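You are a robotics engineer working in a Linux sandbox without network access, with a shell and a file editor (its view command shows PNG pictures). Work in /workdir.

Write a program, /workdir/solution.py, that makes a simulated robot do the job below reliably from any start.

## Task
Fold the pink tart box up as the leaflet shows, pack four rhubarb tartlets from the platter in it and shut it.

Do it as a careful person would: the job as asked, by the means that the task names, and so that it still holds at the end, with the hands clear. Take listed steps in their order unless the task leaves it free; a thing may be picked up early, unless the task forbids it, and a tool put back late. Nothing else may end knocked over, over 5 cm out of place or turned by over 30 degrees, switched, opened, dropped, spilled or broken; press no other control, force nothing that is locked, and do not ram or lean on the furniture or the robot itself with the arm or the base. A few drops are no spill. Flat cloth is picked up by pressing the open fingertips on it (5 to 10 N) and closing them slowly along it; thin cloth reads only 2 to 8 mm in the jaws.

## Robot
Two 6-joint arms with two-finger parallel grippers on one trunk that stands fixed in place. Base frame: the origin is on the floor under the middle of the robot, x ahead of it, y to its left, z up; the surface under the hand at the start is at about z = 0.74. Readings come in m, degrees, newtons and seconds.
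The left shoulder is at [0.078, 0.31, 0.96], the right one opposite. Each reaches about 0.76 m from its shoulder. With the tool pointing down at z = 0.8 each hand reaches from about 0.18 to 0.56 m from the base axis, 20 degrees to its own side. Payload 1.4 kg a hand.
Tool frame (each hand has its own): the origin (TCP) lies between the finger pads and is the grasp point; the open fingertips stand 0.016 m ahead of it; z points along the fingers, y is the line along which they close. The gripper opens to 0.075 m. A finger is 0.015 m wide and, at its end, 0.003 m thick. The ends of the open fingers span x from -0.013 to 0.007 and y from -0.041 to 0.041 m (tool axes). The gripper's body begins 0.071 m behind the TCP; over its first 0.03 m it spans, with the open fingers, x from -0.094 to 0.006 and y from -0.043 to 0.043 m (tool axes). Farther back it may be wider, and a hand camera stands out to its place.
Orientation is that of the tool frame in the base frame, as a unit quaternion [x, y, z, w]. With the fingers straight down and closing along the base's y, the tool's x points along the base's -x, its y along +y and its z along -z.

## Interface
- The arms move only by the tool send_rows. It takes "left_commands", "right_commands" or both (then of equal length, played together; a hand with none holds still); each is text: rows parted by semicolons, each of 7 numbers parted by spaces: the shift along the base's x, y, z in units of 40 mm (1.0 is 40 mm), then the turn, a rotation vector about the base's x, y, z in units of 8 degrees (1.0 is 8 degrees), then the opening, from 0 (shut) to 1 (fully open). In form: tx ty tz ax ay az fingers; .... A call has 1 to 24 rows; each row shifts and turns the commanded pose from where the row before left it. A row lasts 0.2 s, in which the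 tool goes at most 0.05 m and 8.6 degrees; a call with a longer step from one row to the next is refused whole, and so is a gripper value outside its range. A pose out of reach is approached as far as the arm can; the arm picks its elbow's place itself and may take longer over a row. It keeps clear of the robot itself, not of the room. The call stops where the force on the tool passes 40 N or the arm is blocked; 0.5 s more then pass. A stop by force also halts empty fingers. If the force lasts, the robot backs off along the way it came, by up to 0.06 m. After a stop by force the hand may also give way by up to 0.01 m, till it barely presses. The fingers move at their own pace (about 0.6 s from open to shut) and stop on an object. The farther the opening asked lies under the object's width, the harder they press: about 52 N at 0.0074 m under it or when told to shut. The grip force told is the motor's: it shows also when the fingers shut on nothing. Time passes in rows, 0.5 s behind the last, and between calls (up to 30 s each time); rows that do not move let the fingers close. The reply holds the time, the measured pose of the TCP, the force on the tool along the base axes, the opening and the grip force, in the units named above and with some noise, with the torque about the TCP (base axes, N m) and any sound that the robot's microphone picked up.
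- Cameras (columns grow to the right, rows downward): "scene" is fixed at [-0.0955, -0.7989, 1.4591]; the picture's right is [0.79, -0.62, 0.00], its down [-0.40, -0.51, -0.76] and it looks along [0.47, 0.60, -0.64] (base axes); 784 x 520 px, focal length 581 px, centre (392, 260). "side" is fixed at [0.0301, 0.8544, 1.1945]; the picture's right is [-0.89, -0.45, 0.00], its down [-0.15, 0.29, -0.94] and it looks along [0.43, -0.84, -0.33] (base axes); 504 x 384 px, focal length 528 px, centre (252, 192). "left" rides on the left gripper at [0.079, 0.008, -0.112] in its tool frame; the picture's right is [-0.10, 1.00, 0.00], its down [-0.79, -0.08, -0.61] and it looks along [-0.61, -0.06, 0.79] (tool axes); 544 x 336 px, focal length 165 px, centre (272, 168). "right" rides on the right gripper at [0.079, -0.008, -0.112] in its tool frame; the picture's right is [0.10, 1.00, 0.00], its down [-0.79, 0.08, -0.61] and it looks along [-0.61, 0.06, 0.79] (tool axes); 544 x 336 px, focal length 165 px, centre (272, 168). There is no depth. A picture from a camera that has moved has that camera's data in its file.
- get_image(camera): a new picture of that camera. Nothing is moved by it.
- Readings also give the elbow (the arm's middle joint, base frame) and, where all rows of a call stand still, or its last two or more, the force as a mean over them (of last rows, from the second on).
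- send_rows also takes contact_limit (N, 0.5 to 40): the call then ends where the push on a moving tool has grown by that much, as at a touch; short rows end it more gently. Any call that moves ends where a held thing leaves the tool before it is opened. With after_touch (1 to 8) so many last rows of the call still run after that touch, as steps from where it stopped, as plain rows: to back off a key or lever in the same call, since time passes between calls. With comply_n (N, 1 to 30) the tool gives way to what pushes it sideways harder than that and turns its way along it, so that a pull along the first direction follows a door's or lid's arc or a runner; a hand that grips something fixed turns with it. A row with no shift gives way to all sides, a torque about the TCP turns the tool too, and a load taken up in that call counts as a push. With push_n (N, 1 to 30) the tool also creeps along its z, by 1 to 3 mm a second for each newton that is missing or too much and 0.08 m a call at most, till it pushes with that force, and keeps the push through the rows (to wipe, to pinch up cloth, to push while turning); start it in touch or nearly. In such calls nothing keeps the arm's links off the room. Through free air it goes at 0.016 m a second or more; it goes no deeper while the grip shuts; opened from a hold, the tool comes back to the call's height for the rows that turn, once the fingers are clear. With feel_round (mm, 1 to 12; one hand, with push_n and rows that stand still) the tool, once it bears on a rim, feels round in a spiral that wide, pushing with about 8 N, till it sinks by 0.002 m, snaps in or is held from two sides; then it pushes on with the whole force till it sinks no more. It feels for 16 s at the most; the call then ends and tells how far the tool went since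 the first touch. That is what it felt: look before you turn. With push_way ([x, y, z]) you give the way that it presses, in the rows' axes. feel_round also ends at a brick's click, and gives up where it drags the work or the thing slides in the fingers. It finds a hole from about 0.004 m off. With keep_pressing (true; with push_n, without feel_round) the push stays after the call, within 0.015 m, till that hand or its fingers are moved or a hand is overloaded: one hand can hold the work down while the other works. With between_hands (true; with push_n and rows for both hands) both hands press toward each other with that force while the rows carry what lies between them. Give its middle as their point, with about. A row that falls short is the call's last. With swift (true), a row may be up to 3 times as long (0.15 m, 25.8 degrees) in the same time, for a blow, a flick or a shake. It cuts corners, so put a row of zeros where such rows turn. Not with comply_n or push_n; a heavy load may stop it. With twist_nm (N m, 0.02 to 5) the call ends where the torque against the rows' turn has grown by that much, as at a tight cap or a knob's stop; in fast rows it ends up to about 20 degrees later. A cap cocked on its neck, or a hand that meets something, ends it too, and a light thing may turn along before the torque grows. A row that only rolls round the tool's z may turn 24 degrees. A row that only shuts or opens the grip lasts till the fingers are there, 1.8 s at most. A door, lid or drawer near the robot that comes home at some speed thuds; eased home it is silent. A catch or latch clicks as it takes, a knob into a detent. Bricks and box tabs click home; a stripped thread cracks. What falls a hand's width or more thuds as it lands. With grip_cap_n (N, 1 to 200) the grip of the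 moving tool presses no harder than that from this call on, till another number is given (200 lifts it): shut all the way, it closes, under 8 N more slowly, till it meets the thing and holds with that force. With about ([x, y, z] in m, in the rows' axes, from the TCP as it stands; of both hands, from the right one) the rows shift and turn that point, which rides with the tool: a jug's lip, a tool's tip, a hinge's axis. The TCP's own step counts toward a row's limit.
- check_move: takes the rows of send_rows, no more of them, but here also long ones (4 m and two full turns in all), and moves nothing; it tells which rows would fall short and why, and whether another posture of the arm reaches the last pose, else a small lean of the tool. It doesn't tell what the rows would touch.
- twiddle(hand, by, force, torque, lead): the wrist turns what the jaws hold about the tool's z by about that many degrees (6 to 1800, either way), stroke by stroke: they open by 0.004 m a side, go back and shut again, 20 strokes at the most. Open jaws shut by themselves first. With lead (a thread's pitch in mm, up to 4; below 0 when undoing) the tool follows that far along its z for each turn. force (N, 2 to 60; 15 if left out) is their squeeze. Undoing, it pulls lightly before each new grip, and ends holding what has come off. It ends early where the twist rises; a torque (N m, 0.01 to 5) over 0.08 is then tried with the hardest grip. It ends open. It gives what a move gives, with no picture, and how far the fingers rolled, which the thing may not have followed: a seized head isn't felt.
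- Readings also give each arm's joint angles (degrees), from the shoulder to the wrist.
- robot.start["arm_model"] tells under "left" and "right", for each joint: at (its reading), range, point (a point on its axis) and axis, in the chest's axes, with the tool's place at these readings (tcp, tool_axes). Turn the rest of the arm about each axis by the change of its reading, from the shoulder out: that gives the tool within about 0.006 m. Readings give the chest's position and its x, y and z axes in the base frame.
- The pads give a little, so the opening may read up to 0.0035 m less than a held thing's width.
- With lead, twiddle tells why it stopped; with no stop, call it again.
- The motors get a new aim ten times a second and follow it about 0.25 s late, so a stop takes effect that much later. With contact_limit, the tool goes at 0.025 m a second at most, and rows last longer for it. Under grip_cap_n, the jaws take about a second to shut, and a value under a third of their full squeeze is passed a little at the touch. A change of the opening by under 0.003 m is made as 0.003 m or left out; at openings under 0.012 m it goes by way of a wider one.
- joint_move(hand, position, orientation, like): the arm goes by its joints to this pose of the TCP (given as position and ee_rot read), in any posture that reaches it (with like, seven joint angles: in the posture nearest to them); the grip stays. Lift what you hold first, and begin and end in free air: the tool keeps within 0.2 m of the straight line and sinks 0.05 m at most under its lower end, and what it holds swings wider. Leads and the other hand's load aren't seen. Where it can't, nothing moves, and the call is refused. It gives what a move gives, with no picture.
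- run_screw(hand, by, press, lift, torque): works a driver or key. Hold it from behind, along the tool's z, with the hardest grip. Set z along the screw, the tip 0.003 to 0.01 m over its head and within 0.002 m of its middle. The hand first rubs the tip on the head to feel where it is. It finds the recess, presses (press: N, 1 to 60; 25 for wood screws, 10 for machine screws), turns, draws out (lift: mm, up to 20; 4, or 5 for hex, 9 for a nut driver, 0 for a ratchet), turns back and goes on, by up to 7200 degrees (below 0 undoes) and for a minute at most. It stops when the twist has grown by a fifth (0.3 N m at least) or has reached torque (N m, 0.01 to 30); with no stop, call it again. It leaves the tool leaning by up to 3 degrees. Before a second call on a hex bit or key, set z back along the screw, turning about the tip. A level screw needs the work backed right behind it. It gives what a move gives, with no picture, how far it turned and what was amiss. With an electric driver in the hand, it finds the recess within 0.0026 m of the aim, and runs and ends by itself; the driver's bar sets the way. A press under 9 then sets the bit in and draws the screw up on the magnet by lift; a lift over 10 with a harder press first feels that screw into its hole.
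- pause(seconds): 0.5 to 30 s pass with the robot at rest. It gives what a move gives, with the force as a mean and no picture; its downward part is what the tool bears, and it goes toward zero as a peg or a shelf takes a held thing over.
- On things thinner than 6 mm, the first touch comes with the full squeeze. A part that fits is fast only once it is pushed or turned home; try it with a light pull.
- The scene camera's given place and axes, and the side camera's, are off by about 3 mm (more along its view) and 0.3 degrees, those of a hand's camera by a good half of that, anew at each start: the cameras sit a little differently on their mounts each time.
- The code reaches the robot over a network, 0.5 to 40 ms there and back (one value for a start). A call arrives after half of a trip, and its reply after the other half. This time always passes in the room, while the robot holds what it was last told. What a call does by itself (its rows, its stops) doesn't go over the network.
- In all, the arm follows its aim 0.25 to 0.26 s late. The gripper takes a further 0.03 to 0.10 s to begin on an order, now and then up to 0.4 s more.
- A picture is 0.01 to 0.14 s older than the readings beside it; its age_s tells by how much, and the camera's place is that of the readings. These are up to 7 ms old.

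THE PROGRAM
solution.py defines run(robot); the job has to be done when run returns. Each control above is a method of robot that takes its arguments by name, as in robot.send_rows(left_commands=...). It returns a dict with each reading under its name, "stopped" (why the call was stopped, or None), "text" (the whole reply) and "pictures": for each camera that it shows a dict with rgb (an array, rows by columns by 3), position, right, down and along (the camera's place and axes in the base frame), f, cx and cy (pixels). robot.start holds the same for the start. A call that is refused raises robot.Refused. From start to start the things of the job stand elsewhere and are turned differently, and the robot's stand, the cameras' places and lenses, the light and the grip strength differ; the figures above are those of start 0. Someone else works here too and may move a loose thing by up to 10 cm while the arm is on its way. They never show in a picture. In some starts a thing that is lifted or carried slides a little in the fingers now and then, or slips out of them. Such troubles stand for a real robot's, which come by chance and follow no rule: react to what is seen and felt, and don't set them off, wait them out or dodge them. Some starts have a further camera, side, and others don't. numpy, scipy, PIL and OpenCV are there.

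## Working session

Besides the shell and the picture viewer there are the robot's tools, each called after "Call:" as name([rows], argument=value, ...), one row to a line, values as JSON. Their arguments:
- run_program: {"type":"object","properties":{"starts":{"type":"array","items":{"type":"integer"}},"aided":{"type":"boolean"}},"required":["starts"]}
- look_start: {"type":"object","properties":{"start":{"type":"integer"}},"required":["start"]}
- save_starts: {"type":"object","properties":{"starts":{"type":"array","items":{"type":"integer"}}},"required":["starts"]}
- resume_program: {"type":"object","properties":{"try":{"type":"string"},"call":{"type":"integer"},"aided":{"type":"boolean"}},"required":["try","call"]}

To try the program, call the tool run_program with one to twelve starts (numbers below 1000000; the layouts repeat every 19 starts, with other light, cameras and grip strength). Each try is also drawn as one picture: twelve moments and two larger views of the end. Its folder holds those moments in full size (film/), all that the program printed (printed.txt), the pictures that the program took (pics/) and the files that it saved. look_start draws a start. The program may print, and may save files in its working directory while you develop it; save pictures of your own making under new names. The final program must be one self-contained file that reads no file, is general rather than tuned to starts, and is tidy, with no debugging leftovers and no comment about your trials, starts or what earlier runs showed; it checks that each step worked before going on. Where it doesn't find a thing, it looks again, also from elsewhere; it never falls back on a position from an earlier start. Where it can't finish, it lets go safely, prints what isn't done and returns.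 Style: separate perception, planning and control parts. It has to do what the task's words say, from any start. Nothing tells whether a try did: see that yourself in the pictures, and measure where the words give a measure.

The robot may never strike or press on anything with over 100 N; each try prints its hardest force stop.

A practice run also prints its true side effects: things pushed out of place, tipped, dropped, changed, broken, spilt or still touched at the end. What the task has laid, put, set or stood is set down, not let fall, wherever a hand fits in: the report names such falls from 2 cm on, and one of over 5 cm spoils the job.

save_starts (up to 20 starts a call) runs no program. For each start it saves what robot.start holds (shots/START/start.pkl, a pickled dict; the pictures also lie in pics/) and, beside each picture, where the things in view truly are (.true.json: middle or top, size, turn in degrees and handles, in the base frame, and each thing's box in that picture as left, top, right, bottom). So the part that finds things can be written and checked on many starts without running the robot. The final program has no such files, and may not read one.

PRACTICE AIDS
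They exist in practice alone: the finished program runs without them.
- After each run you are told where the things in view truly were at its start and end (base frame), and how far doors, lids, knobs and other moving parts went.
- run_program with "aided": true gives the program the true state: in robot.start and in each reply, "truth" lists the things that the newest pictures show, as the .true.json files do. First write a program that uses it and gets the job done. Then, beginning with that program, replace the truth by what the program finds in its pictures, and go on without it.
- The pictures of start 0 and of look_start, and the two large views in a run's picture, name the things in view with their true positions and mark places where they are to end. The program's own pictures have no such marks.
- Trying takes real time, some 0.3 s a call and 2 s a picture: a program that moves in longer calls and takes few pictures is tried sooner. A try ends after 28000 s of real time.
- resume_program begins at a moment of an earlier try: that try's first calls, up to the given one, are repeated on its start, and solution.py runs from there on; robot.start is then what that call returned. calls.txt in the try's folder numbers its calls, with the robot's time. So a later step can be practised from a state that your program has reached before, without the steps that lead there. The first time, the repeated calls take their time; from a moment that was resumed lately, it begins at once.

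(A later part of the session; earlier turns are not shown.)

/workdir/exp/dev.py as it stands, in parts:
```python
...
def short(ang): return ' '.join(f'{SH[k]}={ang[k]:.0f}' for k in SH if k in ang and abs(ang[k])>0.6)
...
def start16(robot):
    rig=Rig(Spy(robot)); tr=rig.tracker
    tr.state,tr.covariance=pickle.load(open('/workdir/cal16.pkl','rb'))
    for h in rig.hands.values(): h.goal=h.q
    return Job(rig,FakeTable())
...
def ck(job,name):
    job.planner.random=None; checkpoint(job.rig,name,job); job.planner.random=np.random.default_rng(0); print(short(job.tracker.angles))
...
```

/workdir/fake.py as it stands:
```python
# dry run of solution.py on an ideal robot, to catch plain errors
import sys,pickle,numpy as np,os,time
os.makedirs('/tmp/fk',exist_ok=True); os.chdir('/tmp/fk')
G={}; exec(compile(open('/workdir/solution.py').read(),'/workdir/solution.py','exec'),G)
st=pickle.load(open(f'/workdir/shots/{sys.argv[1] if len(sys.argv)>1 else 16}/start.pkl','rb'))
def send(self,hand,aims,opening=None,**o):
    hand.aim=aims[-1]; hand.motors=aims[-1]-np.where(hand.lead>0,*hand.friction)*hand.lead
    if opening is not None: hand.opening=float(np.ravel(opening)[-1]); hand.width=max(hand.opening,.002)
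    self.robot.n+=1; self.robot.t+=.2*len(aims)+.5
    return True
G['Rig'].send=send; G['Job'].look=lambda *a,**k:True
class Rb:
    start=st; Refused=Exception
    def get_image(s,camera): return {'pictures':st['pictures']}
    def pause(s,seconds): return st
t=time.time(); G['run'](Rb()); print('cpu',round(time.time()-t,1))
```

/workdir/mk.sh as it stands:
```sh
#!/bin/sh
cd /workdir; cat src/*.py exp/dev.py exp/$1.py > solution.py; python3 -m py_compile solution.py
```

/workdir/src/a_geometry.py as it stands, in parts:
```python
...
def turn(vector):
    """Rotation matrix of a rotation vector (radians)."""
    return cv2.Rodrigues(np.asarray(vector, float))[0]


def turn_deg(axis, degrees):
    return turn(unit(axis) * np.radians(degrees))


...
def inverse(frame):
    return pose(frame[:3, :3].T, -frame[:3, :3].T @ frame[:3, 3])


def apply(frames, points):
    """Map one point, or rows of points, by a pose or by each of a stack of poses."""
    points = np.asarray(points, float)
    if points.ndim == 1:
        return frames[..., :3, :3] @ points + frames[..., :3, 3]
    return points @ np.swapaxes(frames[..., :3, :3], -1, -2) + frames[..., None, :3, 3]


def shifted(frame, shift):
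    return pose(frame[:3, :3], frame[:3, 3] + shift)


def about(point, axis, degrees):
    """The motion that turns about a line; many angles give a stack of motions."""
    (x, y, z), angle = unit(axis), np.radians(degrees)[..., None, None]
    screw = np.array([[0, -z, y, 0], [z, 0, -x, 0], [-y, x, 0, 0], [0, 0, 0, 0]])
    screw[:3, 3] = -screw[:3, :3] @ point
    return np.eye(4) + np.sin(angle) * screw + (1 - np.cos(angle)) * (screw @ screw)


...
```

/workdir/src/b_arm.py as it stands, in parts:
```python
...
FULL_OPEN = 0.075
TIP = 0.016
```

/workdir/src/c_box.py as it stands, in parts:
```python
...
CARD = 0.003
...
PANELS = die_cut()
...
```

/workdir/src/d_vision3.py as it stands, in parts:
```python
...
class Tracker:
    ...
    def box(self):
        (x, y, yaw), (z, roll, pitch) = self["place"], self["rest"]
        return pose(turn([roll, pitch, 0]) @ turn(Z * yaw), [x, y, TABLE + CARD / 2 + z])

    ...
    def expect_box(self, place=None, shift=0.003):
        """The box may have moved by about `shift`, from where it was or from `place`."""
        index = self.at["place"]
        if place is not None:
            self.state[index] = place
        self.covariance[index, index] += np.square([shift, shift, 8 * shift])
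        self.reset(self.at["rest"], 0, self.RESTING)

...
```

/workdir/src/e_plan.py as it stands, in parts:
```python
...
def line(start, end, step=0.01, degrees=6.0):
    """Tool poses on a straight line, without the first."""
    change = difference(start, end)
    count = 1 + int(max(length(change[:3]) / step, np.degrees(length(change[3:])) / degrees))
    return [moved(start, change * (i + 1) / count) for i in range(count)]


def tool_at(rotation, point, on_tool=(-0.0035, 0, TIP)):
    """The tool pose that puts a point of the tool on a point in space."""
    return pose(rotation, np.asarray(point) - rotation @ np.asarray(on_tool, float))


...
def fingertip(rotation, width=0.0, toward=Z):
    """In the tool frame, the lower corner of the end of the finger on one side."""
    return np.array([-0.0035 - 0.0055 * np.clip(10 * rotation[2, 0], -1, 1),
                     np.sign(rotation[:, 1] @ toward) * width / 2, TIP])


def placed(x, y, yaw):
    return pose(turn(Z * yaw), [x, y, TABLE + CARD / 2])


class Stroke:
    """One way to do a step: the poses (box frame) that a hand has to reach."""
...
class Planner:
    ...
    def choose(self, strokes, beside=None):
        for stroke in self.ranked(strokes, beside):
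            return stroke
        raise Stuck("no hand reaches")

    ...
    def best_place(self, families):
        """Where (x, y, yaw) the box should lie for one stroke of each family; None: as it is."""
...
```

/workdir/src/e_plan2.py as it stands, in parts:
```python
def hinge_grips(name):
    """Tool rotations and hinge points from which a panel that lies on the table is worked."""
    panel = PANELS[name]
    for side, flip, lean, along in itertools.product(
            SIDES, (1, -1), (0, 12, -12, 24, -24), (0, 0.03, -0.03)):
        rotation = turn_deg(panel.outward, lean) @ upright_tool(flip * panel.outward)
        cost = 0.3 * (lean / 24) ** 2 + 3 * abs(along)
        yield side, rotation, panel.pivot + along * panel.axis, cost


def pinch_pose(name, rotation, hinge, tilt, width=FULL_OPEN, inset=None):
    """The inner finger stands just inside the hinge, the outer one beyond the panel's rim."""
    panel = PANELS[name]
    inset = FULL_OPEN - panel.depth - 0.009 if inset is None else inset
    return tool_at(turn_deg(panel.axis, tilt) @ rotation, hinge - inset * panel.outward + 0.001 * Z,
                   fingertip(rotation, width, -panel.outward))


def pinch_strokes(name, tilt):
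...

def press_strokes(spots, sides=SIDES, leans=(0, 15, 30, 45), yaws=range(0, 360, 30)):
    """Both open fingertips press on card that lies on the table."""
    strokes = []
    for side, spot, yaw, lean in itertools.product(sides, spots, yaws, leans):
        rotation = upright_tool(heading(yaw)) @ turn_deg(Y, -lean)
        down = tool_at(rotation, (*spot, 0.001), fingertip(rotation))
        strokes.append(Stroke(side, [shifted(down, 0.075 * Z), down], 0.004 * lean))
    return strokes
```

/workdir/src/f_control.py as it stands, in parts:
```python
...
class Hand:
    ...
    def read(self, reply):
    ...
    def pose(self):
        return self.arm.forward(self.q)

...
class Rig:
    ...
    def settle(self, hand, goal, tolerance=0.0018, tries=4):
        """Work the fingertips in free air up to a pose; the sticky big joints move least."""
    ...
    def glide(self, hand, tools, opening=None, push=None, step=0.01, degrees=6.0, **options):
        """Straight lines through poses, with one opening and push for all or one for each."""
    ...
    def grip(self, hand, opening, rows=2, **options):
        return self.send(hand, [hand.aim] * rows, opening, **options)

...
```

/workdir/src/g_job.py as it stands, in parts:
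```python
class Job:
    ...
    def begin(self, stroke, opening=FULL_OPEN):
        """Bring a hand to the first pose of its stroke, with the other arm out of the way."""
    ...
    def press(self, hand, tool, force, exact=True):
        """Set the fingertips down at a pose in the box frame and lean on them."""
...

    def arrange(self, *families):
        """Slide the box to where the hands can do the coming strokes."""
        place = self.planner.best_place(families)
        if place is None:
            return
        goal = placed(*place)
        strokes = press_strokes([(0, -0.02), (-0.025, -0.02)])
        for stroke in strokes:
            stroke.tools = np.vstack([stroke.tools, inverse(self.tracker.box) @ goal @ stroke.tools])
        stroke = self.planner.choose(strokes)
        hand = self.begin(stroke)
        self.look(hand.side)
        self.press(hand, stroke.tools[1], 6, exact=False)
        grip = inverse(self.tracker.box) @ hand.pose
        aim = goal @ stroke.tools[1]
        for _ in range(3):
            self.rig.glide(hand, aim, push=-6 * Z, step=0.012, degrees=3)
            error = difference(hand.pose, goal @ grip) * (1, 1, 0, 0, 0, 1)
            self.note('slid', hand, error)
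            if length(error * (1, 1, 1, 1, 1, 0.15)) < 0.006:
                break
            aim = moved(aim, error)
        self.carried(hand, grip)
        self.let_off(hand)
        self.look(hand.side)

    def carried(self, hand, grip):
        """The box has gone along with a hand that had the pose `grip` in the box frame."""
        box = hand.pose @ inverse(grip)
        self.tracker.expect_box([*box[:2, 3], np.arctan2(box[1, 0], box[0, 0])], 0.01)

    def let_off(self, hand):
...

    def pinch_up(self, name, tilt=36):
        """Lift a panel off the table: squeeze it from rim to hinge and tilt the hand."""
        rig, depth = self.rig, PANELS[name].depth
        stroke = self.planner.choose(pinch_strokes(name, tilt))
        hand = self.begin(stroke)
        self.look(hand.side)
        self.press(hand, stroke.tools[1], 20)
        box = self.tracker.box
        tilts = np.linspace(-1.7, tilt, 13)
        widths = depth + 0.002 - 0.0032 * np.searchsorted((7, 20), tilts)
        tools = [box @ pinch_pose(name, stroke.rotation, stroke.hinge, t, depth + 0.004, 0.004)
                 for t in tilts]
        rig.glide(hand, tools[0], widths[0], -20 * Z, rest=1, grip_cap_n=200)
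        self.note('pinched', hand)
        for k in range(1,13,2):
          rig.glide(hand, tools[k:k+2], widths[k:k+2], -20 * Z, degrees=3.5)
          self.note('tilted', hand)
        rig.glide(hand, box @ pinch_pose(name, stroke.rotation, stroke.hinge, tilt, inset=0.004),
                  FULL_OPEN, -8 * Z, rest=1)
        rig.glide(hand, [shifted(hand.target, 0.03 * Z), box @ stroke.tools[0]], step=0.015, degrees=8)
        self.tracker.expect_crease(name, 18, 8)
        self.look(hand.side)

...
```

```bash
cd /workdir; for r in 011 012 013 014 015 016 017 018 019; do echo == $r; grep -v "look\|CHECK" runs/${r}_start16/printed.txt | cut -c1-150 | head -22; done | head -150
```

```text
== 011
8 closed [-141.  -32.   -1.] [-77. -32.   1.] [-1. -0. 28.] 12.5 (0.361, -0.046, 11.0, 0) 
9 tilt10 [-137.  -30.   11.] [-74. -30.   2.] [-5. -1. 24.] 16.2 (0.361, -0.046, 11.0, 0) N=14
10 tilt20 [-132.  -29.   22.] [-75. -29.   2.] [-3. -1. 23.] 10.0 (0.361, -0.046, 11.0, 0) N=28
11 tilt30 [-117.  -28.   22.] [-80. -28.   1.] [-2. -2. 22.] 0.1 (0.363, -0.046, 11.0, 0) N=12
12 opened [-140.  -28.   41.] [-79. -28.   1.] [-4. -0. 25.] 0.0 (0.363, -0.046, 11.0, 0) N=12
13 up [-136.  -26.   95.] [-72. -26.  57.] [ 1.  0. -1.] 0.1 (0.363, -0.046, 11.0, 0) N=12
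== 012
   ! 17 left hand out of reach, approached as far as the arm can row 11 (row 11: the arm would meet the other arm; short by 0.028 m and 4.0 degrees)
JGO FAILED
24 held tip [-8.7 77.3  2.6] F [ 2.2 -1.2  3.9] w 0.0 [0.36, -0.042, 0.741, 11.0, 0] N=12
26 at [-129.  -50.    2.] [-54. -50.   4.] [-4. -2.  0.] 1.1 (0.364, -0.037, 14.0, 0) N=12
27 to45 [-100.  -43.   29.] [-25. -42.  35.] [-0.  0. -1.] 0.0 (0.368, -0.034, 16.0, 0) N=13
28 back [-143.  -51.    6.] [-68. -52.   4.] [-0. -1.  6.] 0.1 (0.368, -0.034, 16.0, 0) N=13
29 to70 [-76. -44.  41.] [ -2. -43.  48.] [-2. -1.  0.] 0.0 (0.37, -0.033, 18.0, 0) N=14
30 back [-138.  -52.   20.] [-64. -52.  17.] [ 0. -0.  1.] 0.0 (0.37, -0.032, 18.0, 0) N=14
31 to90 [-58. -44.  45.] [ 16. -44.  53.] [-2. -0.  0.] 0.0 (0.37, -0.032, 18.0, 0) N=14
32 back [-124.  -52.   31.] [-49. -52.  29.] [ 2.  0. -1.] 0.0 (0.37, -0.032, 18.0, 0) N=14
33 to110 [-44. -45.  44.] [ 30. -45.  52.] [-2. -1.  0.] 0.2 (0.369, -0.032, 18.0, 0) N=14
34 back [-108.  -52.   39.] [-33. -52.  37.] [ 2.  1. -0.] 0.1 (0.369, -0.032, 18.0, 0) N=14
35 to130 [-32. -44.  36.] [ 42. -43.  44.] [-2. -2.  0.] 0.1 (0.369, -0.032, 18.0, 0) N=14
36 back [-91. -51.  39.] [-16. -52.  37.] [ 3.  1. -2.] 0.1 (0.369, -0.032, 18.0, 0) N=14
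37 to150 [-21. -44.  25.] [ 53. -44.  33.] [-2.  0.  1.] 0.1 (0.369, -0.032, 18.0, 0) N=14
38 back [-78. -52.  35.] [ -4. -53.  32.] [2. 1. 0.] 0.0 (0.369, -0.032, 18.0, 0) N=14
40 pic [-78. -52.  35.] [ -4. -53.  32.] [2. 1. 0.] 0.0 (0.369, -0.032, 18.0, 0) N=14
41 back [-116.  -53.   35.] [-42. -53.  33.] [ 2.  1. -2.] 0.0 (0.369, -0.032, 18.0, 0) N=14
42 wait [-116.  -53.   35.] [-42. -53.  33.] [ 2.  1. -2.] 0.0 (0.369, -0.032, 18.0, 0) N=14
43 wait [-116.  -53.   35.] [-42. -53.  33.] [ 2.  1. -2.] 0.0 (0.369, -0.032, 18.0, 0) N=14
44 wait [-116.  -53.   35.] [-42. -53.  33.] [ 2.  1. -2.] 0.0 (0.369, -0.031, 18.0, 0) N=14
== 013
22 held tip [21.7 73.6  2.2] F [ 4.1 -2.2 11.1] w 39.7 [0.364, -0.048, 0.741, 10.0, 0] 
28 at [-144.  -61.    2.] [-70. -61.  10.] [-1. -1.  1.] 0.1 (0.364, -0.047, 10.0, 0) N=12
30 at [-131.  -60.    4.] [-57. -60.  12.] [-6. -2.  0.] 1.5 (0.365, -0.047, 11.0, 0) N=12
31 to45 [-122.  -62.   21.] [-47. -62.  30.] [-3. -1. -5.] 2.4 (0.366, -0.047, 12.0, 0) N=34
32 back [-129.  -60.    6.] [-55. -60.  15.] [ 1. -1.  4.] 0.0 (0.366, -0.047, 12.0, 0) N=2
33 to70 [-63. -59.  47.] [  9. -59.  65.] [-2. -1.  1.] 0.1 (0.366, -0.047, 12.0, 0) N=9
== 014
23 held tip [21.8 73.4  2.1] F [ 4.9 -3.3 11.6] w 39.7 [0.365, -0.048, 0.741, 10.0, 0] 
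26 at [-143.  -60.    2.] [-69. -61.  10.] [-1. -2.  1.] 0.0 (0.365, -0.048, 10.0, 0) N=12
28 at [-132.  -59.    4.] [-57. -59.  12.] [-6. -1.  1.] 1.9 (0.365, -0.048, 11.0, 0) N=12
29 to55 [-113.  -64.   25.] [-39. -64.  34.] [-4. -2. -5.] 1.5 (0.371, -0.045, 15.0, 1) N=35 fr=1 bk=-2 FF=1
30 back [-148.  -60.   25.] [-74. -60.  34.] [ 2.  1. -1.] 0.1 (0.371, -0.045, 15.0, 0) N=14 fr=1 FF=1
31 wait [-148.  -60.   25.] [-74. -60.  34.] [ 2.  1. -1.] 0.1 (0.371, -0.045, 15.0, 0) N=14 fr=1 FF=1
33 to90 [-40. -55.  51.] [ 32. -55.  72.] [-2. -1.  0.] 0.1 (0.371, -0.045, 15.0, 0) N=14 fr=1 FF=1
== 015
20 closed [-138.  -31.   -1.] [-77. -31.   2.] [-2.  0. 20.] 16.4 (0.359, -0.046, 11.0, 0) N=12
21 tilt15 [-131.  -28.   14.] [-85. -28.   2.] [-4. -1. 15.] 2.0 (0.364, -0.045, 10.0, 0) N=27
22 tilt30 [-125.  -27.   25.] [-85. -27.   2.] [-4. -1. 16.] 17.1 (0.364, -0.045, 10.0, 0) N=42
Traceback (most recent call last):
  File "solution.py", line 829, in run
    lgo(rig,R,at(a,0.001,x,w),push=-F*Z,deg=3); tips(rig,R,f'tilt{a}')
    ~~~^^^^^^^^^^^^^^^^^^^^^^^^^^^^^^^^^^^^^^^
  File "solution.py", line 803, in lgo
    if m>2e-3: raise RuntimeError(f'unreachable {m} {np.degrees(path[-1])}')
               ^^^^^^^^^^^^^^^^^^^^^^^^^^^^^^^^^^^^^^^^^^^^^^^^^^^^^^^^^^^^^
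RuntimeError: unreachable 0.0025473303793236207 [ 38.4447  67.3466  66.5367  88.      70.1962 -69.4963]
== 016
20 closed [-138.  -31.   -1.] [-77. -31.   2.] [-2.  0. 20.] 16.4 (0.359, -0.046, 11.0, 0) N=12
21 tilt15 [-131.  -28.   14.] [-85. -28.   2.] [-4. -1. 15.] 2.0 (0.364, -0.045, 10.0, 0) N=27
22 tilt30 [-125.  -27.   25.] [-85. -27.   2.] [-4. -1. 16.] 17.1 (0.364, -0.045, 10.0, 0) N=42
23 tilt40 [-119.  -27.   31.] [-84. -26.   2.] [-4. -2. 16.] 16.3 (0.364, -0.045, 10.0, 0) N=52
24 opened [-137.  -26.   51.] [-83. -26.   1.] [-3. -0. 18.] 0.1 (0.364, -0.045, 10.0, 0) N=21
30 w0.05 [-138.  -30.    2.] [-88. -30.   3.] [ 0. -0. -1.] 0.1 (0.361, -0.045, 11.0, 0) N=22
31 w0.04 [-127.  -31.    4.] [-87. -31.   5.] [-4. -0.  6.] 0.9 (0.369, -0.045, 11.0, 0) N=25
32 w0.03 [-121.  -31.    9.] [-90. -31.   9.] [-6. -0. 10.] 7.3 (0.372, -0.044, 10.0, 0) N=32
33 w0.02 [-114.  -31.   15.] [-91. -31.  15.] [-6. -0. 15.] 22.4 (0.374, -0.044, 10.0, 0) N=41
34 w0.01 [-105.  -31.   23.] [-91. -31.  23.] [-7.  0. 21.] 31.1 (0.374, -0.044, 10.0, 0) N=56
35 w0.0 [-77. -32.  23.] [-75. -32.  23.] [-5. -0. 18.] 59.1 (0.377, -0.044, 10.0, 0) N=87
36 over0 [-77. -32.  23.] [-75. -32.  23.] [ 1.  4. 12.] 59.0 (0.377, -0.044, 10.0, 0) N=86
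37 free [-111.  -30.   -0.] [-53. -29.  15.] [1. 1. 3.] 0.0 (0.386, -0.043, 9.0, 0) N=45
38 free [-112.  -28.    6.] [-52. -28.   7.] [-3. -2.  0.] 0.1 (0.386, -0.043, 9.0, 0) N=45
40 over20 [-73. -28.  10.] [-71. -28.   9.] [ 0. -0.  8.] 58.8 (0.376, -0.042, 10.0, 0) N=106
41 free [-111.  -30.    8.] [-51. -30.   2.] [ 1.  2. -1.] 0.1 (0.39, -0.043, 9.0, 0) N=53
42 free [-118.  -31.    3.] [-59. -31.   2.] [1. 2. 0.] 0.0 (0.389, -0.043, 9.0, 0) N=52
44 over38 [-75. -27.   8.] [-73. -27.   7.] [-1.  0.  6.] 59.3 (0.371, -0.042, 10.0, 0) N=124
45 free [-121.  -27.   29.] [-68. -28.   3.] [0. 2. 4.] 0.0 (0.372, -0.042, 10.0, 0) N=63
46 free [-120.  -31.    4.] [-61. -31.   2.] [ 1.  1. -1.] 0.1 (0.379, -0.044, 10.0, 0) N=63
== 017
36 held [-76. -33.  24.] [-74. -33.  24.] [-0.  1.  1.] 59.0 (0.377, -0.045, 10.0, 0) N=87
37 free [-113.  -32.   22.] [-38. -32.  24.] [ 1.  0. -0.] 0.1 (0.393, -0.043, 9.0, 0) N=45
38 held [-59. -27.  40.] [-57. -27.  40.] [-0. -0.  1.] 58.7 (0.397, -0.035, 10.0, 1) N=84 bk=1 FB=1
40 free [-100.  -24.   35.] [-25. -24.  40.] [ 1.  0. -0.] 0.0 (0.407, -0.035, 9.0, 0) N=48
42 free [-101.  -25.   35.] [-26. -25.  40.] [-0. -0.  1.] 0.0 (0.421, -0.032, 9.0, 0) N=46
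44 free [-101.  -25.   35.] [-26. -25.  39.] [0. 0. 1.] 0.0 (0.421, -0.032, 9.0, 0) N=46
46 free [-101.  -25.   35.] [-26. -26.  39.] [ 0. -1.  1.] 0.1 (0.422, -0.032, 9.0, 0) N=46
49 over [-63. -31.  31.] [-61. -31.  30.] [ 3. -0. 16.] 59.4 (0.37, -0.04, 10.0, 0) N=120 FB=1
50 slid [-136. -183.   26.] [-135. -183.   25.] [1. 3. 6.] 59.2 (0.319, -0.205, 7.0, 0) N=131 FB=1
51 over45 [-131. -183.   23.] [-130. -183.   22.] [-6. -1.  8.] 58.7 (0.319, -0.205, 7.0, 0) N=140 NF=-4 NB=-4 FB=1
[0.13, -0.3, -0.05]
MISS 0.0091 [ 17.  69.  77.  88.  84. -86.]
52 over55 [-119. -183.   20.] [-118. -183.   18.] [-7. -1. 14.] 59.1 (0.329, -0.203, 8.0, 0) N=145 NF=-15 NB=-15 FB=1
[0.36, -0.6, 0.1]
MISS 0.0603 [ 17.  76.  67.  88.  84. -87.]
   ! 53 stopped stopped in row 3 (right hand): the force on the tool passed its limit at 59 N (the readings are from after the stop); the commanded po
   ! 53 stops so far 1, the hardest at 59 N
   ! 53 stopped in row 3 (right hand) the force on the tool passed its limit at 59 N (the readings are from after the stop); the commanded pose is now
53 over62 [-131. -185.   22.] [-130. -185.   21.] [ 2. -0.  0.] 58.9 (0.319, -0.207, 7.0, 0) N=145 bk=-1 NF=-23 NB=-23 FB=1
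[0.31, -0.09, -0.07]
   ! 56 right hand out of reach, approached as far as the arm can row 1 (row 1: joint 4 at its end (1 is at the shoulder); short by 0.007 m and 5.0 de
   ! 56 stops so far 1, the hardest at 59 N
== 018
right hand would fall short: row 10, 11 (row 10: the arm would meet the other arm; short by 0.024 m and 0.0 degrees; no clear posture reaches the last
arm -10 30 40 0.0 | right hand would fall short: row 6, 7, 8, 9, 10, 11 (row 6: the arm would meet the other arm; short by 0.023 m and 0.0 degrees; no
arm -9 12 24 0.0 | body -24 22 [ 0.08 -0.42  0.88] 0.0 | body 12 25 [ 0.18 -0.29  0.86] 0.0 | arm -24 22 30 0.0 | body 8 22 [ 0.18 -0.41  0.88] 0.0 | 
== 019

12 tilted [-101.   -0.   10.] w 47.0 [-2.  2. 20.] g 0.2 (0.366, -0.046, 10.0, 0) 
  File "<frozen runpy>", line 203, in _run_module_as_main
  File "<frozen runpy>", line 88, in _run_code
  File "solution.py", line 1214, in run
    job.pinch_up(n); job.overfold(n,145); ck(job,n)
                     ~~~~~~~~~~~~^^^^^^^
  File "solution.py", line 1104, in overfold
    rig.glide(hand, tools, widths, step=0.003, rest=2, grip_cap_n=200)
    ~~~~~~~~~^^^^^^^^^^^^^^^^^^^^^^^^^^^^^^^^^^^^^^^^^^^^^^^^^^^^^^^^^
  File "solution.py", line 977, in glide
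    return self.follow(hand, path, np.repeat(openings, counts), np.repeat(pushes, counts, 0),
           ~~~~~~~~~~~^^^^^^^^^^^^^^^^^^^^^^^^^^^^^^^^^^^^^^^^^^^^^^^^^^^^^^^^^^^^^^^^^^^^^^^
                       **options)
                       ^^^^^^^^^^
  File "solution.py", line 939, in follow
    return self.send(hand, aims + aims[-1:] * rest, opening, **options)
           ~~~~~~~~~^^^^^^^^^^^^^^^^^^^^^^^^^^^^^^^^^^^^^^^^^^^^^^^^^^^
  File "solution.py", line 919, in send
    openings = np.broadcast_to(hand.opening if opening is None else opening, len(aims))
```

```bash
cd /workdir; python3 - <<'E'
import re
s=open('src/g_job.py').read()
s=s.replace('''        place = self.planner.best_place(families)
        if place is None:
            return
        goal = placed(*place)
''','''        place = self.planner.best_place(families)
        if place is not None:
            self.slide(placed(*place))

    def slide(self, goal):
''')
open('src/g_job.py','w').write(s)
E
cat > exp/e13.py <<'E'
def pinch(job,name,inset,F,tilt,t0=-2.5,inward=0,side='right',second=False):
    rig=job.rig; P=PANELS[name]; depth=P.depth
    stroke=job.planner.choose([s for s in pinch_strokes(name,tilt) if s.side==side])
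    hand=job.begin(stroke); job.look(hand.side)
    at=lambda t,w,i: job.tracker.box@pinch_pose(name,stroke.rotation,stroke.hinge,t,w,i)
    job.press(hand,pinch_pose(name,stroke.rotation,stroke.hinge,t0,inset=inset),F)
    rig.grip(hand,0,3,grip_cap_n=14); job.note(name+' pinched',hand)
    w0=hand.width; ws=np.arange(w0-0.0035,depth-0.0045,-0.0031); ts=np.linspace(t0,tilt,len(ws)+1)[1:]
    push=-F*Z-inward*job.tracker.box[:3,:3]@P.outward
    rig.glide(hand,[at(t,w+.003,w+.003-depth) for t,w in zip(ts,ws)],ws,push,degrees=8.2,step=.03,grip_cap_n=200)
    job.note('tilted',hand,len(ws))
    rig.glide(hand,at(tilt,FULL_OPEN,0.002),FULL_OPEN,-8*Z,rest=1); job.note('open',hand)
    rig.glide(hand,[shifted(hand.target,0.03*Z),job.tracker.box@stroke.tools[0]],step=0.015,degrees=8)
    job.look(hand.side); print(short(job.tracker.angles))
def run(robot):
    job=start16(robot)
    job.slide(placed(0.37,-0.25,0)); ck(job,'slid')
    pinch(job,'near',0.017,22,34)
    pinch(job,'far',0.017,22,28,inward=4)
    pinch(job,'inner',0.019,22,34)
    pinch(job,'near wing',0.025,22,34)
    pinch(job,'far wing',0.025,22,25)
    pinch(job,'flap',0.025,22,34)
E
./mk.sh e13; python3 fake.py | tail -30
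```

```text
4 slid [ -39. -227.   -8.] t -1.5 w 75.0 [-0.  1.  0.] g 0.0 None  [-0.0021 -0.0041 -0.     -0.      0.     -0.0001]
CHECKPOINT slid call 6 t 11.999999999999998

10 near pinched [-136.    5.  -18.] t 3.3 w 2.0 [-0.  1.  0.] g 0.0 None Traceback (most recent call last):
  File "/workdir/fake.py", line 16, in <module>
    t=time.time(); G['run'](Rb()); print('cpu',round(time.time()-t,1))
                   ~~~~~~~~^^^^^^
  File "/workdir/solution.py", line 1228, in run
    pinch(job,'near',0.017,22,34)
    ~~~~~^^^^^^^^^^^^^^^^^^^^^^^^
  File "/workdir/solution.py", line 1220, in pinch
    rig.glide(hand,[at(t,w+.003,w+.003-depth) for t,w in zip(ts,ws)],ws,push,degrees=8.2,step=.03,grip_cap_n=200)
    ~~~~~~~~~^^^^^^^^^^^^^^^^^^^^^^^^^^^^^^^^^^^^^^^^^^^^^^^^^^^^^^^^^^^^^^^^^^^^^^^^^^^^^^^^^^^^^^^^^^^^^^^^^^^^
  File "/workdir/solution.py", line 974, in glide
    path, margin = hand.arm.solve(np.concatenate(legs))
                                  ~~~~~~~~~~~~~~^^^^^^
ValueError: need at least one array to concatenate
```

```bash
cd /workdir; sed -i 's/w0=hand.width;/w0=max(hand.width,depth+.01);/' exp/e13.py; ./mk.sh e13; python3 fake.py | tail -3
```

```text
51 open [ -12. -323.   -7.] t -27.6 w 75.0 [-0.  1.  0.] g 0.0 None 

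cpu 0.3
```

Call:
run_program(starts=[16], aided=true)

```text
start 16: the program ran to its end; ended at 130 s after 77 calls; force stops 0; side effects: none; picture: runs/021_start16/film.png
truly, at the start (base frame, m): pink tart box middle [0.365, -0.046, 0.741], turned -169.0 degrees; rhubarb tartlet middle [0.386, 0.232, 0.76], turned -79.0 degrees; pink tart box inside top [0.365, -0.047, 0.743], turned -169.0 degrees; rhubarb tartlet middle [0.37, 0.319, 0.76], turned -42.0 degrees; rhubarb tartlet middle [0.294, 0.215, 0.76], turned -5.0 degrees; rhubarb tartlet middle [0.278, 0.302, 0.76], turned 32.0 degrees; pink tart box right front ear middle [0.233, 0.049, 0.741], turned to -0.0 degrees (shut 90.0, open 0.0); pink tart box front wall middle [0.343, 0.069, 0.741], turned to -0.0 degrees (shut 90.0, open 0.0); pink tart box wall top middle [0.338, 0.097, 0.741], turned to -0.0 degrees (shut 90.0, open 0.0); pink tart box inner wall middle [0.333, 0.124, 0.741], turned to 0.0 degrees (shut 90.0, open 0.0); pink tart box right side middle [0.255, -0.066, 0.741], turned to 0.0 degrees (shut 90.0, open 0.0); platter middle [0.332, 0.267, 0.744], turned 101.0 degrees; pink tart box left front ear middle [0.453, 0.09, 0.741], turned to -0.0 degrees (shut 90.0, open 0.0); pink tart box left side middle [0.474, -0.025, 0.741], turned to 0.0 degrees (shut 90.0, open 0.0); pink tart box right back ear middle [0.276, -0.18, 0.741], turned to 0.0 degrees (shut 90.0, open 0.0); pink tart box back wall middle [0.386, -0.161, 0.741], turned to -0.0 degrees (shut 90.0, open 0.0)
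truly, at the end (base frame, m): pink tart box middle [0.353, -0.181, 0.742], turned -162.0 degrees; rhubarb tartlet middle [0.386, 0.232, 0.76], turned -79.0 degrees; pink tart box inside top [0.354, -0.183, 0.743], turned -162.0 degrees; rhubarb tartlet middle [0.37, 0.319, 0.76], turned -42.0 degrees; rhubarb tartlet middle [0.294, 0.215, 0.76], turned -5.0 degrees; rhubarb tartlet middle [0.278, 0.302, 0.76], turned 32.0 degrees; pink tart box lid flap middle [0.456, -0.5, 0.742], turned to 0.2 degrees (shut 90.0, open 0.0); pink tart box lid middle [0.423, -0.399, 0.741], turned to 0.0 degrees (shut 90.0, open 0.0); pink tart box right lid wing middle [0.328, -0.433, 0.742], turned to 0.2 degrees (shut 90.0, open 0.0); pink tart box left lid wing middle [0.521, -0.371, 0.742], turned to 0.1 degrees (shut 90.0, open 0.0); pink tart box back wall middle [0.389, -0.292, 0.742], turned to -0.0 degrees (shut 90.0, open 0.0); platter middle [0.332, 0.267, 0.744], turned 101.0 degrees; pink tart box right back ear middle [0.283, -0.326, 0.742], turned to 0.2 degrees (shut 90.0, open 0.0); pink tart box left back ear middle [0.495, -0.258, 0.742], turned to 0.0 degrees (shut 90.0, open 0.0); pink tart box right side middle [0.247, -0.215, 0.742], turned to 0.0 degrees (shut 90.0, open 0.0); pink tart box left side middle [0.46, -0.147, 0.742], turned to 0.0 degrees (shut 90.0, open 0.0)
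truly, parts that move: pink tart box right front ear turns from 90 (shut) to 0 (open) degrees: -0 at the start, -0 to -0 on the way, 0 at the end; pink tart box front wall turns from 90 (shut) to 0 (open) degrees: -0 at the start, -0.1 to 0.4 on the way, -0.1 at the end; pink tart box wall top turns from 90 (shut) to 0 (open) degrees: -0 at the start, -0.2 to 1.8 on the way, -0.2 at the end; pink tart box inner wall turns from 90 (shut) to 0 (open) degrees: 0 at the start, 0 to 33.6 on the way, 10.6 at the end; pink tart box right side turns from 90 (shut) to 0 (open) degrees: 0 at the start, 0 to 0 on the way, 0 at the end; pink tart box left front ear turns from 90 (shut) to 0 (open) degrees: -0 at the start, -0 to 0.1 on the way, 0 at the end; pink tart box left side turns from 90 (shut) to 0 (open) degrees: 0 at the start, 0 to 0 on the way, 0 at the end; pink tart box right back ear turns from 90 (shut) to 0 (open) degrees: 0 at the start, 0 to 0.3 on the way, 0.2 at the end
.]; 5 slid [ -36. -213.    1.] t 0.5 w 74.8 [2. 2. 4.] g 0.1 (0.351, -0.172, 17.0, 0)  [ 0.0043 -0.0119  0.     -0.     -0.      0.0044]
6 slid [ -37. -223.    1.] t -0.1 w 75.1 [-2.  3.  8.] g 0.0 (0.35, -0.18, 18.0, 0)  [ 0.0031 -0.0019  0.     -0.     -0.     -0.0105]
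9 look 0.52 [-18.  70.  17.]; CHECKPOINT slid call 9 t 13.4

11 look 0.54 [ 1. -2. -0.]; 13 look 0.49 [ 1. -1.  0.]; 16 near pinched [-113.  -30.   -2.] t 1.5 w 64.7 [-1. -3. 31.] g 11.6 (0.348, -0.181, 18.0, 0) 
17 tilted [-98. -32.  14.] t -32.0 w 50.5 [-1. -2. 26.] g 0.0 (0.351, -0.18, 18.0, 0)  5
18 open [-110.  -32.   22.] t -32.2 w 74.5 [2. 1. 9.] g 0.1 (0.351, -0.18, 18.0, 0) 
20 look 0.57 [-0.  1. -0.]; 
22 look 0.51 [-1. -0.  0.]; 24 look 0.5 [ 1. -1. -0.]; 27 far pinched [108.  -2.  -2.] t -2.8 w 63.2 [ 0.  1. 26.] g 14.8 (0.355, -0.179, 18.0, 0) 
28 tilted [92. -4.  7.] t 24.6 w 45.5 [ 4.  1. 23.] g 0.0 (0.352, -0.18, 18.0, 0)  5
29 open [113.  -2.  19.] t 26.9 w 74.5 [-4. -4. 15.] g 0.0 (0.352, -0.18, 18.0, 0) 
31 look 0.5 [ 1.  0. -0.]; 
33 look 0.7 [0. 1. 0.]; 35 look 0.57 [1. 0. 0.]; 38 inner pinched [  2. 168.  -0.] t -2.5 w 63.2 [-1. -2. 25.] g 9.8 (0.351, -0.175, 18.0, 0) 
39 tilted [ -0. 164.  11.] t 31.5 w 45.5 [ 0. -1. 30.] g 7.6 (0.353, -0.179, 18.0, 0) top=2 in=34 6
40 open [  2. 177.  23.] t 33.6 w 74.5 [ 1. -0.  8.] g 0.1 (0.353, -0.179, 18.0, 0) in=11
42 look 0.67 [-0. -1. -0.]; in=11
44 look 0.71 [-0. -1.  0.]; 46 look 0.69 [-2. -0.  0.]; 49 near wing pinched [ -96. -229.   -1.] t 1.9 w 62.9 [-3. -0. 26.] g 13.1 (0.35, -0.18, 18.0, 0) 
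50 tilted [ -84. -232.    8.] t -30.4 w 36.2 [-2.  1. 24.] g 0.0 (0.351, -0.18, 18.0, 0)  8
51 open [-101. -232.   20.] t -31.8 w 74.8 [3. 0. 8.] g 0.0 (0.351, -0.18, 18.0, 0) 
53 look 0.72 [-1. -0. -0.]; in=11
55 look 0.52 [ 4.  1. -0.]; 57 look 0.51 [ 3.  0. -0.]; 61 far wing pinched [  93. -227.   -3.] t -2.8 w 63.2 [-2. -0. 23.] g 10.5 (0.354, -0.18, 18.0, 0) 
62 tilted [  82. -225.    4.] t 20.9 w 36.5 [ 2. -1. 22.] g 0.0 (0.353, -0.18, 18.0, 0)  8
63 open [ 104. -227.   15.] t 22.7 w 74.8 [-3. -0. 12.] g 0.1 (0.353, -0.18, 18.0, 0) 
65 look 0.63 [-0.  2. -0.]; in=11
67 look 0.82 [-2. -3.  0.]; 69 look 0.76 [ 0. -0.  0.]; 73 flap pinched [  -1. -328.   -3.] t 2.8 w 63.5 [-1.  2. 24.] g 9.2 (0.354, -0.185, 18.0, 0) 
74 tilted [  -3. -317.    6.] t -30.0 w 36.5 [ 0.  2. 23.] g 0.2 (0.354, -0.181, 18.0, 0)  8
75 open [   0. -335.   19.] t -31.2 w 74.2 [-1.  0.  4.] g 0.2 (0.354, -0.181, 18.0, 0) 
77 look 0.8 [-0. -1.  0.]; in=11
```

```bash
cd /workdir; python3 - <<'E'
s=open('src/e_plan2.py').read()
a=s.index('def pinch_pose'); b=s.index('def press_strokes')
s=s[:a]+'''def pinch_pose(name, stroke, tilt, width, inset):
    """The inner fingertip stands on the card, `inset` inside a panel's hinge."""
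    panel = PANELS[name]
    return tool_at(turn_deg(panel.axis, tilt) @ stroke.rotation,
                   stroke.hinge - inset * panel.outward + CARD / 2 * Z,
                   fingertip(stroke.rotation, width, -panel.outward))


def straddle_pose(name, stroke, tilt, width, beyond):
    """The outer fingertip stands on the table, `beyond` a flat panel's rim."""
    panel = PANELS[name]
    return tool_at(turn_deg(panel.axis, tilt) @ stroke.rotation,
                   stroke.hinge + (panel.depth + beyond) * panel.outward - CARD / 2 * Z,
                   fingertip(stroke.rotation, width, panel.outward))


def clasp_pose(name, stroke, degrees, bite, tilt=0.0):
    """Tool pose and opening with a raised panel's rim `bite` up the outer finger and the
    inner fingertip on its face."""
    panel, slant = PANELS[name], np.radians(degrees - tilt)
    rim = apply(about(stroke.hinge, panel.axis, degrees),
                stroke.hinge + panel.depth * panel.outward - CARD / 2 * Z)
    width = (bite * np.cos(slant) + CARD) / np.sin(slant)
    on_tool = fingertip(stroke.rotation, width, panel.outward) - bite * Z
    return tool_at(turn_deg(panel.axis, tilt) @ stroke.rotation, rim, on_tool), width


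def pinch_strokes(name, tilt):
    """Pinch a flat panel up and clasp it."""
    strokes = list(hinge_grips(name))
    for stroke in strokes:
        down = straddle_pose(name, stroke, -4, FULL_OPEN, 0.009)
        stroke.tools = np.array([shifted(down, 0.07 * Z), down, pinch_pose(name, stroke, tilt, 0.05, 0),
                                 clasp_pose(name, stroke, 90, BITE)[0]])
    return strokes


'''+s[b:]
s=s.replace("        yield side, rotation, panel.pivot + along * panel.axis, cost","        yield Stroke(side, [], cost, rotation=rotation, hinge=panel.pivot + along * panel.axis)")
s=s.replace('def hinge_grips','BITE = 0.024\n\n\ndef hinge_grips')
open('src/e_plan2.py','w').write(s)
s=open('src/g_job.py').read()
a=s.index('    def arrange'); b=s.index('    def carried'); s=s[:a]+s[b:]
a=s.index('    def pinch_up')
s=s[:a]+'''    def pinch_up(self, hand, name, stroke, tilt):
        """Lift a panel off the table: squeeze it from rim to hinge and tilt the hand."""
        rig, panel, push = self.rig, PANELS[name], -22 * Z
        box, depth = self.tracker.box, panel.depth
        down = box @ straddle_pose(name, stroke, -3.5, FULL_OPEN, 0.009)
        rig.glide(hand, shifted(down, 0.008 * Z), step=0.015)
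        rig.settle(hand, shifted(down, 0.007 * Z), 0.003)
        rig.glide(hand, [down] * 3, push=np.outer([0, 0.5, 1], push), step=0.004, grip_cap_n=200)
        rig.glide(hand, box @ straddle_pose(name, stroke, -3.5, 0.052, -0.002), 0.052, push, rest=1)
        self.note('shut', hand)
        beyond = self.beyond_rim(hand, name, stroke)
        widths = [0.052, 0.063, FULL_OPEN]
        rig.glide(hand, [box @ straddle_pose(name, stroke, t, w, beyond)
                         for t, w in zip((-6, -5, -4), widths)], widths, push, rest=1)
        self.note('reset', hand)
        box = shifted(box, self.beyond_rim(hand, name, stroke) * box[:3, :3] @ panel.outward)
        widths = np.arange(FULL_OPEN - 0.0035, depth - 0.004, -0.0031)
        tilts = np.r_[-2.7, -2, np.linspace(0, tilt, len(widths) - 2)]
        rig.glide(hand, [box @ pinch_pose(name, stroke, t, w + 0.002, w + 0.002 - depth)
                         for t, w in zip(tilts, widths)], widths, push, step=0.03, degrees=8.2)
        self.note('tilted', hand)
        rig.glide(hand, box @ pinch_pose(name, stroke, tilt, depth + 0.012, 0), depth + 0.012, -4 * Z, rest=1)
        self.note('eased', hand)
        self.box_at(box)

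    def beyond_rim(self, hand, name, stroke):
        panel = PANELS[name]
        tip = apply(inverse(self.tracker.box) @ hand.pose,
                    fingertip(stroke.rotation, hand.width, panel.outward))
        return (tip - panel.pivot) @ panel.outward - panel.depth

    def clasp(self, hand, name, stroke, rest, degrees):
        """Shut the jaws on a slanting panel, which stands it up."""
        rig, panel, box = self.rig, PANELS[name], self.tracker.box
        bite = min(BITE, panel.depth * np.sin(np.radians(rest)) - CARD)
        first = clasp_pose(name, stroke, rest, bite)[0]
        rig.glide(hand, [shifted(hand.target, 0.008 * Z), shifted(first, 0.008 * Z), first], FULL_OPEN,
                  np.outer([0, 0, bite < BITE], -3 * Z), degrees=8)
        self.note('astride', hand)
        slants = np.linspace(1 / np.tan(np.radians(rest)), 1 / np.tan(np.radians(degrees)), 7)
        tools, widths = zip(*[clasp_pose(name, stroke, np.degrees(np.arctan2(1, s)), bite) for s in slants])
        rig.glide(hand, box @ np.array(tools), np.maximum(np.array(widths) - 0.004, 0), -4 * Z, step=0.02, rest=1)
        self.note('clasped', hand)
        self.carried(hand, tools[-1])
        return tools, widths

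    def unclasp(self, hand, name, stroke, tools, widths):
        self.rig.glide(hand, self.tracker.box @ np.array(tools[-2:-6:-1]), widths[-2:-6:-1], -2 * Z, step=0.02)
        self.note('unclasped', hand)

    def carry(self, hand, goal):
        """Slide the box by a wall that a hand holds."""
        grip = inverse(self.tracker.box) @ hand.pose
        self.rig.glide(hand, [box @ grip for box in line(self.tracker.box, goal, 0.015, 4)], push=-2 * Z, step=0.04)
        self.carried(hand, grip)
        self.note('carried', hand)

    def bend(self, hand, name, stroke, start, end):
        """Turn a clasped panel about its hinge."""
        angles = np.linspace(start, end, 2 + int(abs(end - start) / 7))[1:]
        tools = [self.tracker.box @ clasp_pose(name, stroke, a, BITE, a - 90)[0] for a in angles]
        self.rig.glide(hand, tools, push=-4 * Z, degrees=8, rest=1)
        self.note('bent', hand)
'''
s=s.replace('''        box = hand.pose @ inverse(grip)
        self.tracker.expect_box([*box[:2, 3], np.arctan2(box[1, 0], box[0, 0])], 0.01)
''','''        rotation = hand.pose[:3, :3] @ grip[:3, :3].T
        rotation = turn(Z * np.arctan2(rotation[1, 0] - rotation[0, 1], rotation[0, 0] + rotation[1, 1]))
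        self.box_at(pose(rotation, apply(hand.pose, TIP * Z) - rotation @ apply(grip, TIP * Z)))

    def box_at(self, box, shift=0.005):
        self.tracker.expect_box([*box[:2, 3], np.arctan2(box[1, 0], box[0, 0])], shift)
''')
open('src/g_job.py','w').write(s)
E
cat > exp/e13.py <<'E'
def up(job,name,over,tilt=36,goal=None,side='right'):
    rig=job.rig; print('\n==',name)
    strokes=[s for s in pinch_strokes(name,tilt) if s.side==side]
    for s in strokes:
        g=np.eye(4) if goal is None else inverse(job.tracker.box)@goal
        s.tools=np.vstack([s.tools,[g@clasp_pose(name,s,a,BITE,a-90)[0] for a in (90,min(over,145))]])
    stroke=job.planner.choose(strokes)
    hand=job.begin(stroke); job.look(hand.side)
    job.pinch_up(hand,name,stroke,tilt)
    job.unclasp(hand,name,stroke,*job.clasp(hand,name,stroke,13,70))
    job.clasp(hand,name,stroke,33,90)
    if goal is not None: job.carry(hand,goal)
    job.bend(hand,name,stroke,90,over); job.bend(hand,name,stroke,over,over-62)
    rig.grip(hand,0.03); rig.glide(hand,shifted(hand.target,0.07*Z),step=.02)
    job.look(hand.side); print(short(job.tracker.angles))
def run(robot):
    job=start16(robot)
    up(job,'near',140,30,placed(0.33,-0.25,0)); ck(job,'near')
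    up(job,'far',145); ck(job,'far')
E
./mk.sh e13; python3 fake.py | tail -30
```

```text
== near
4 shut [-161.  -74.  -34.] t -5.2 w 52.0 [-0.  1.  0.] g 0.0 None 
5 reset [-199.  -77.  -28.] t -4.5 w 75.0 [-0.  1.  0.] g 0.0 None 
6 tilted [-179.  -52.  -25.] t -20.3 w 46.7 [-0.  1.  0.] g 0.0 None 
7 eased [-209.  -29.   11.] t -28.4 w 62.5 [-0.  1.  0.] g 0.0 None Traceback (most recent call last):
  File "/workdir/fake.py", line 16, in <module>
    t=time.time(); G['run'](Rb()); print('cpu',round(time.time()-t,1))
                   ~~~~~~~~^^^^^^
  File "/workdir/solution.py", line 1230, in run
    up(job,'near',140,30,placed(0.33,-0.25,0)); ck(job,'near')
    ~~^^^^^^^^^^^^^^^^^^^^^^^^^^^^^^^^^^^^^^^^
  File "/workdir/solution.py", line 1222, in up
    job.unclasp(hand,name,stroke,*job.clasp(hand,name,stroke,13,70))
                                  ~~~~~~~~~^^^^^^^^^^^^^^^^^^^^^^^^
  File "/workdir/solution.py", line 1096, in clasp
    rig.glide(hand, [shifted(hand.target, 0.008 * Z), shifted(first, 0.008 * Z), first], FULL_OPEN,
    ~~~~~~~~~^^^^^^^^^^^^^^^^^^^^^^^^^^^^^^^^^^^^^^^^^^^^^^^^^^^^^^^^^^^^^^^^^^^^^^^^^^^^^^^^^^^^^^
              np.outer([0, 0, bite < BITE], -3 * Z), degrees=8)
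              ^^^^^^^^^^^^^^^^^^^^^^^^^^^^^^^^^^^^^^^^^^^^^^^^^
  File "/workdir/solution.py", line 987, in glide
    raise Stuck(f"the {hand.side} hand does not reach")
Stuck: the right hand does not reach
```

```bash
cd /workdir; sed -i "s/^G\['Rig'\].send=send;/_a=G['Hand'].aims; G['Hand'].aims=lambda s,p,f=None:_a(s,p)\nG['Rig'].send=send;/" fake.py; python3 fake.py | tail -30 | cut -c1-70
```

```text
== near
4 shut [-110.  -24.    1.] t 3.6 w 52.0 [-0.  1.  0.] g 0.0 None 
5 reset [-98. -25.   2.] t 3.9 w 75.0 [-0.  1.  0.] g 0.0 None 
6 tilted [-107.  -25.   15.] t -30.1 w 46.7 [-0.  1.  0.] g 0.0 None 
7 eased [-111.  -24.   18.] t -29.9 w 62.5 [-0.  1.  0.] g 0.0 None Traceback (most recent call last):
  File "/workdir/fake.py", line 17, in <module>
    t=time.time(); G['run'](Rb()); print('cpu',round(time.time()-t,1))
                   ~~~~~~~~^^^^^^
  File "/workdir/solution.py", line 1230, in run
    up(job,'near',140,30,placed(0.33,-0.25,0)); ck(job,'near')
    ~~^^^^^^^^^^^^^^^^^^^^^^^^^^^^^^^^^^^^^^^^
  File "/workdir/solution.py", line 1222, in up
    job.unclasp(hand,name,stroke,*job.clasp(hand,name,stroke,13,70))
                                  ~~~~~~~~~^^^^^^^^^^^^^^^^^^^^^^^^
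  File "/workdir/solution.py", line 1096, in clasp
    rig.glide(hand, [shifted(hand.target, 0.008 * Z), shifted(first, 0.008 * Z), first], FULL_OPEN,
    ~~~~~~~~~^^^^^^^^^^^^^^^^^^^^^^^^^^^^^^^^^^^^^^^^^^^^^^^^^^^^^^^^^^^^^^^^^^^^^^^^^^^^^^^^^^^^^^
              np.outer([0, 0, bite < BITE], -3 * Z), degrees=8)
              ^^^^^^^^^^^^^^^^^^^^^^^^^^^^^^^^^^^^^^^^^^^^^^^^^
  File "/workdir/solution.py", line 987, in glide
    raise Stuck(f"the {hand.side} hand does not reach")
Stuck: the right hand does not reach
```

```bash
cd /workdir; sed -i 's/first = clasp_pose(name, stroke, rest, bite)\[0\]/first = box @ clasp_pose(name, stroke, rest, bite)[0]/' src/g_job.py; ./mk.sh e13; python3 fake.py | tail -32 | cut -c1-50 | head -16
```

```text
== near
4 shut [-110.  -24.    1.] t 3.6 w 52.0 [-0.  1.  
5 reset [-98. -25.   2.] t 3.9 w 75.0 [-0.  1.  0.
6 tilted [-107.  -25.   15.] t -30.1 w 46.7 [-0.  
7 eased [-111.  -24.   18.] t -29.9 w 62.5 [-0.  1
8 astride [-112.  -23.    2.] t 0.1 w 75.0 [-0.  1
9 clasped [-101.  -23.   41.] t 0.0 w 2.2 [-0.  1.
10 unclasped [-116.  -24.    7.] t 0.2 w 34.7 [-0.
11 astride [-108.  -21.    3.] t 0.1 w 75.0 [-0.  
12 clasped [-86. -21.  28.] t -0.0 w 2.0 [-0.  1. 
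13 carried [-87. -20.  28.] t -0.1 w 2.0 [-0.  1. 
14 bent [-65. -19.  18.] t -50.1 w 2.0 [-0.  1.  0
15 bent [-92. -20.  28.] t 12.2 w 2.0 [-0.  1.  0.

CHECKPOINT near call 17 t 30.1Traceback (most recent call last):
  File "/workdir/fake.py", line 17, in <module>
    t=time.time(); G['run'](Rb()); print('cpu',round(time.time()-t,1))
                   ~~~~~~~~^^^^^^
  File "/workdir/solution.py", line 1231, in run
    up(job,'far',145); ck(job,'far')
    ~~^^^^^^^^^^^^^^^
  File "/workdir/solution.py", line 1219, in up
    stroke=job.planner.choose(strokes)
  File "/workdir/solution.py", line 701, in choose
    raise Stuck("no hand reaches")
Stuck: no hand reaches
```

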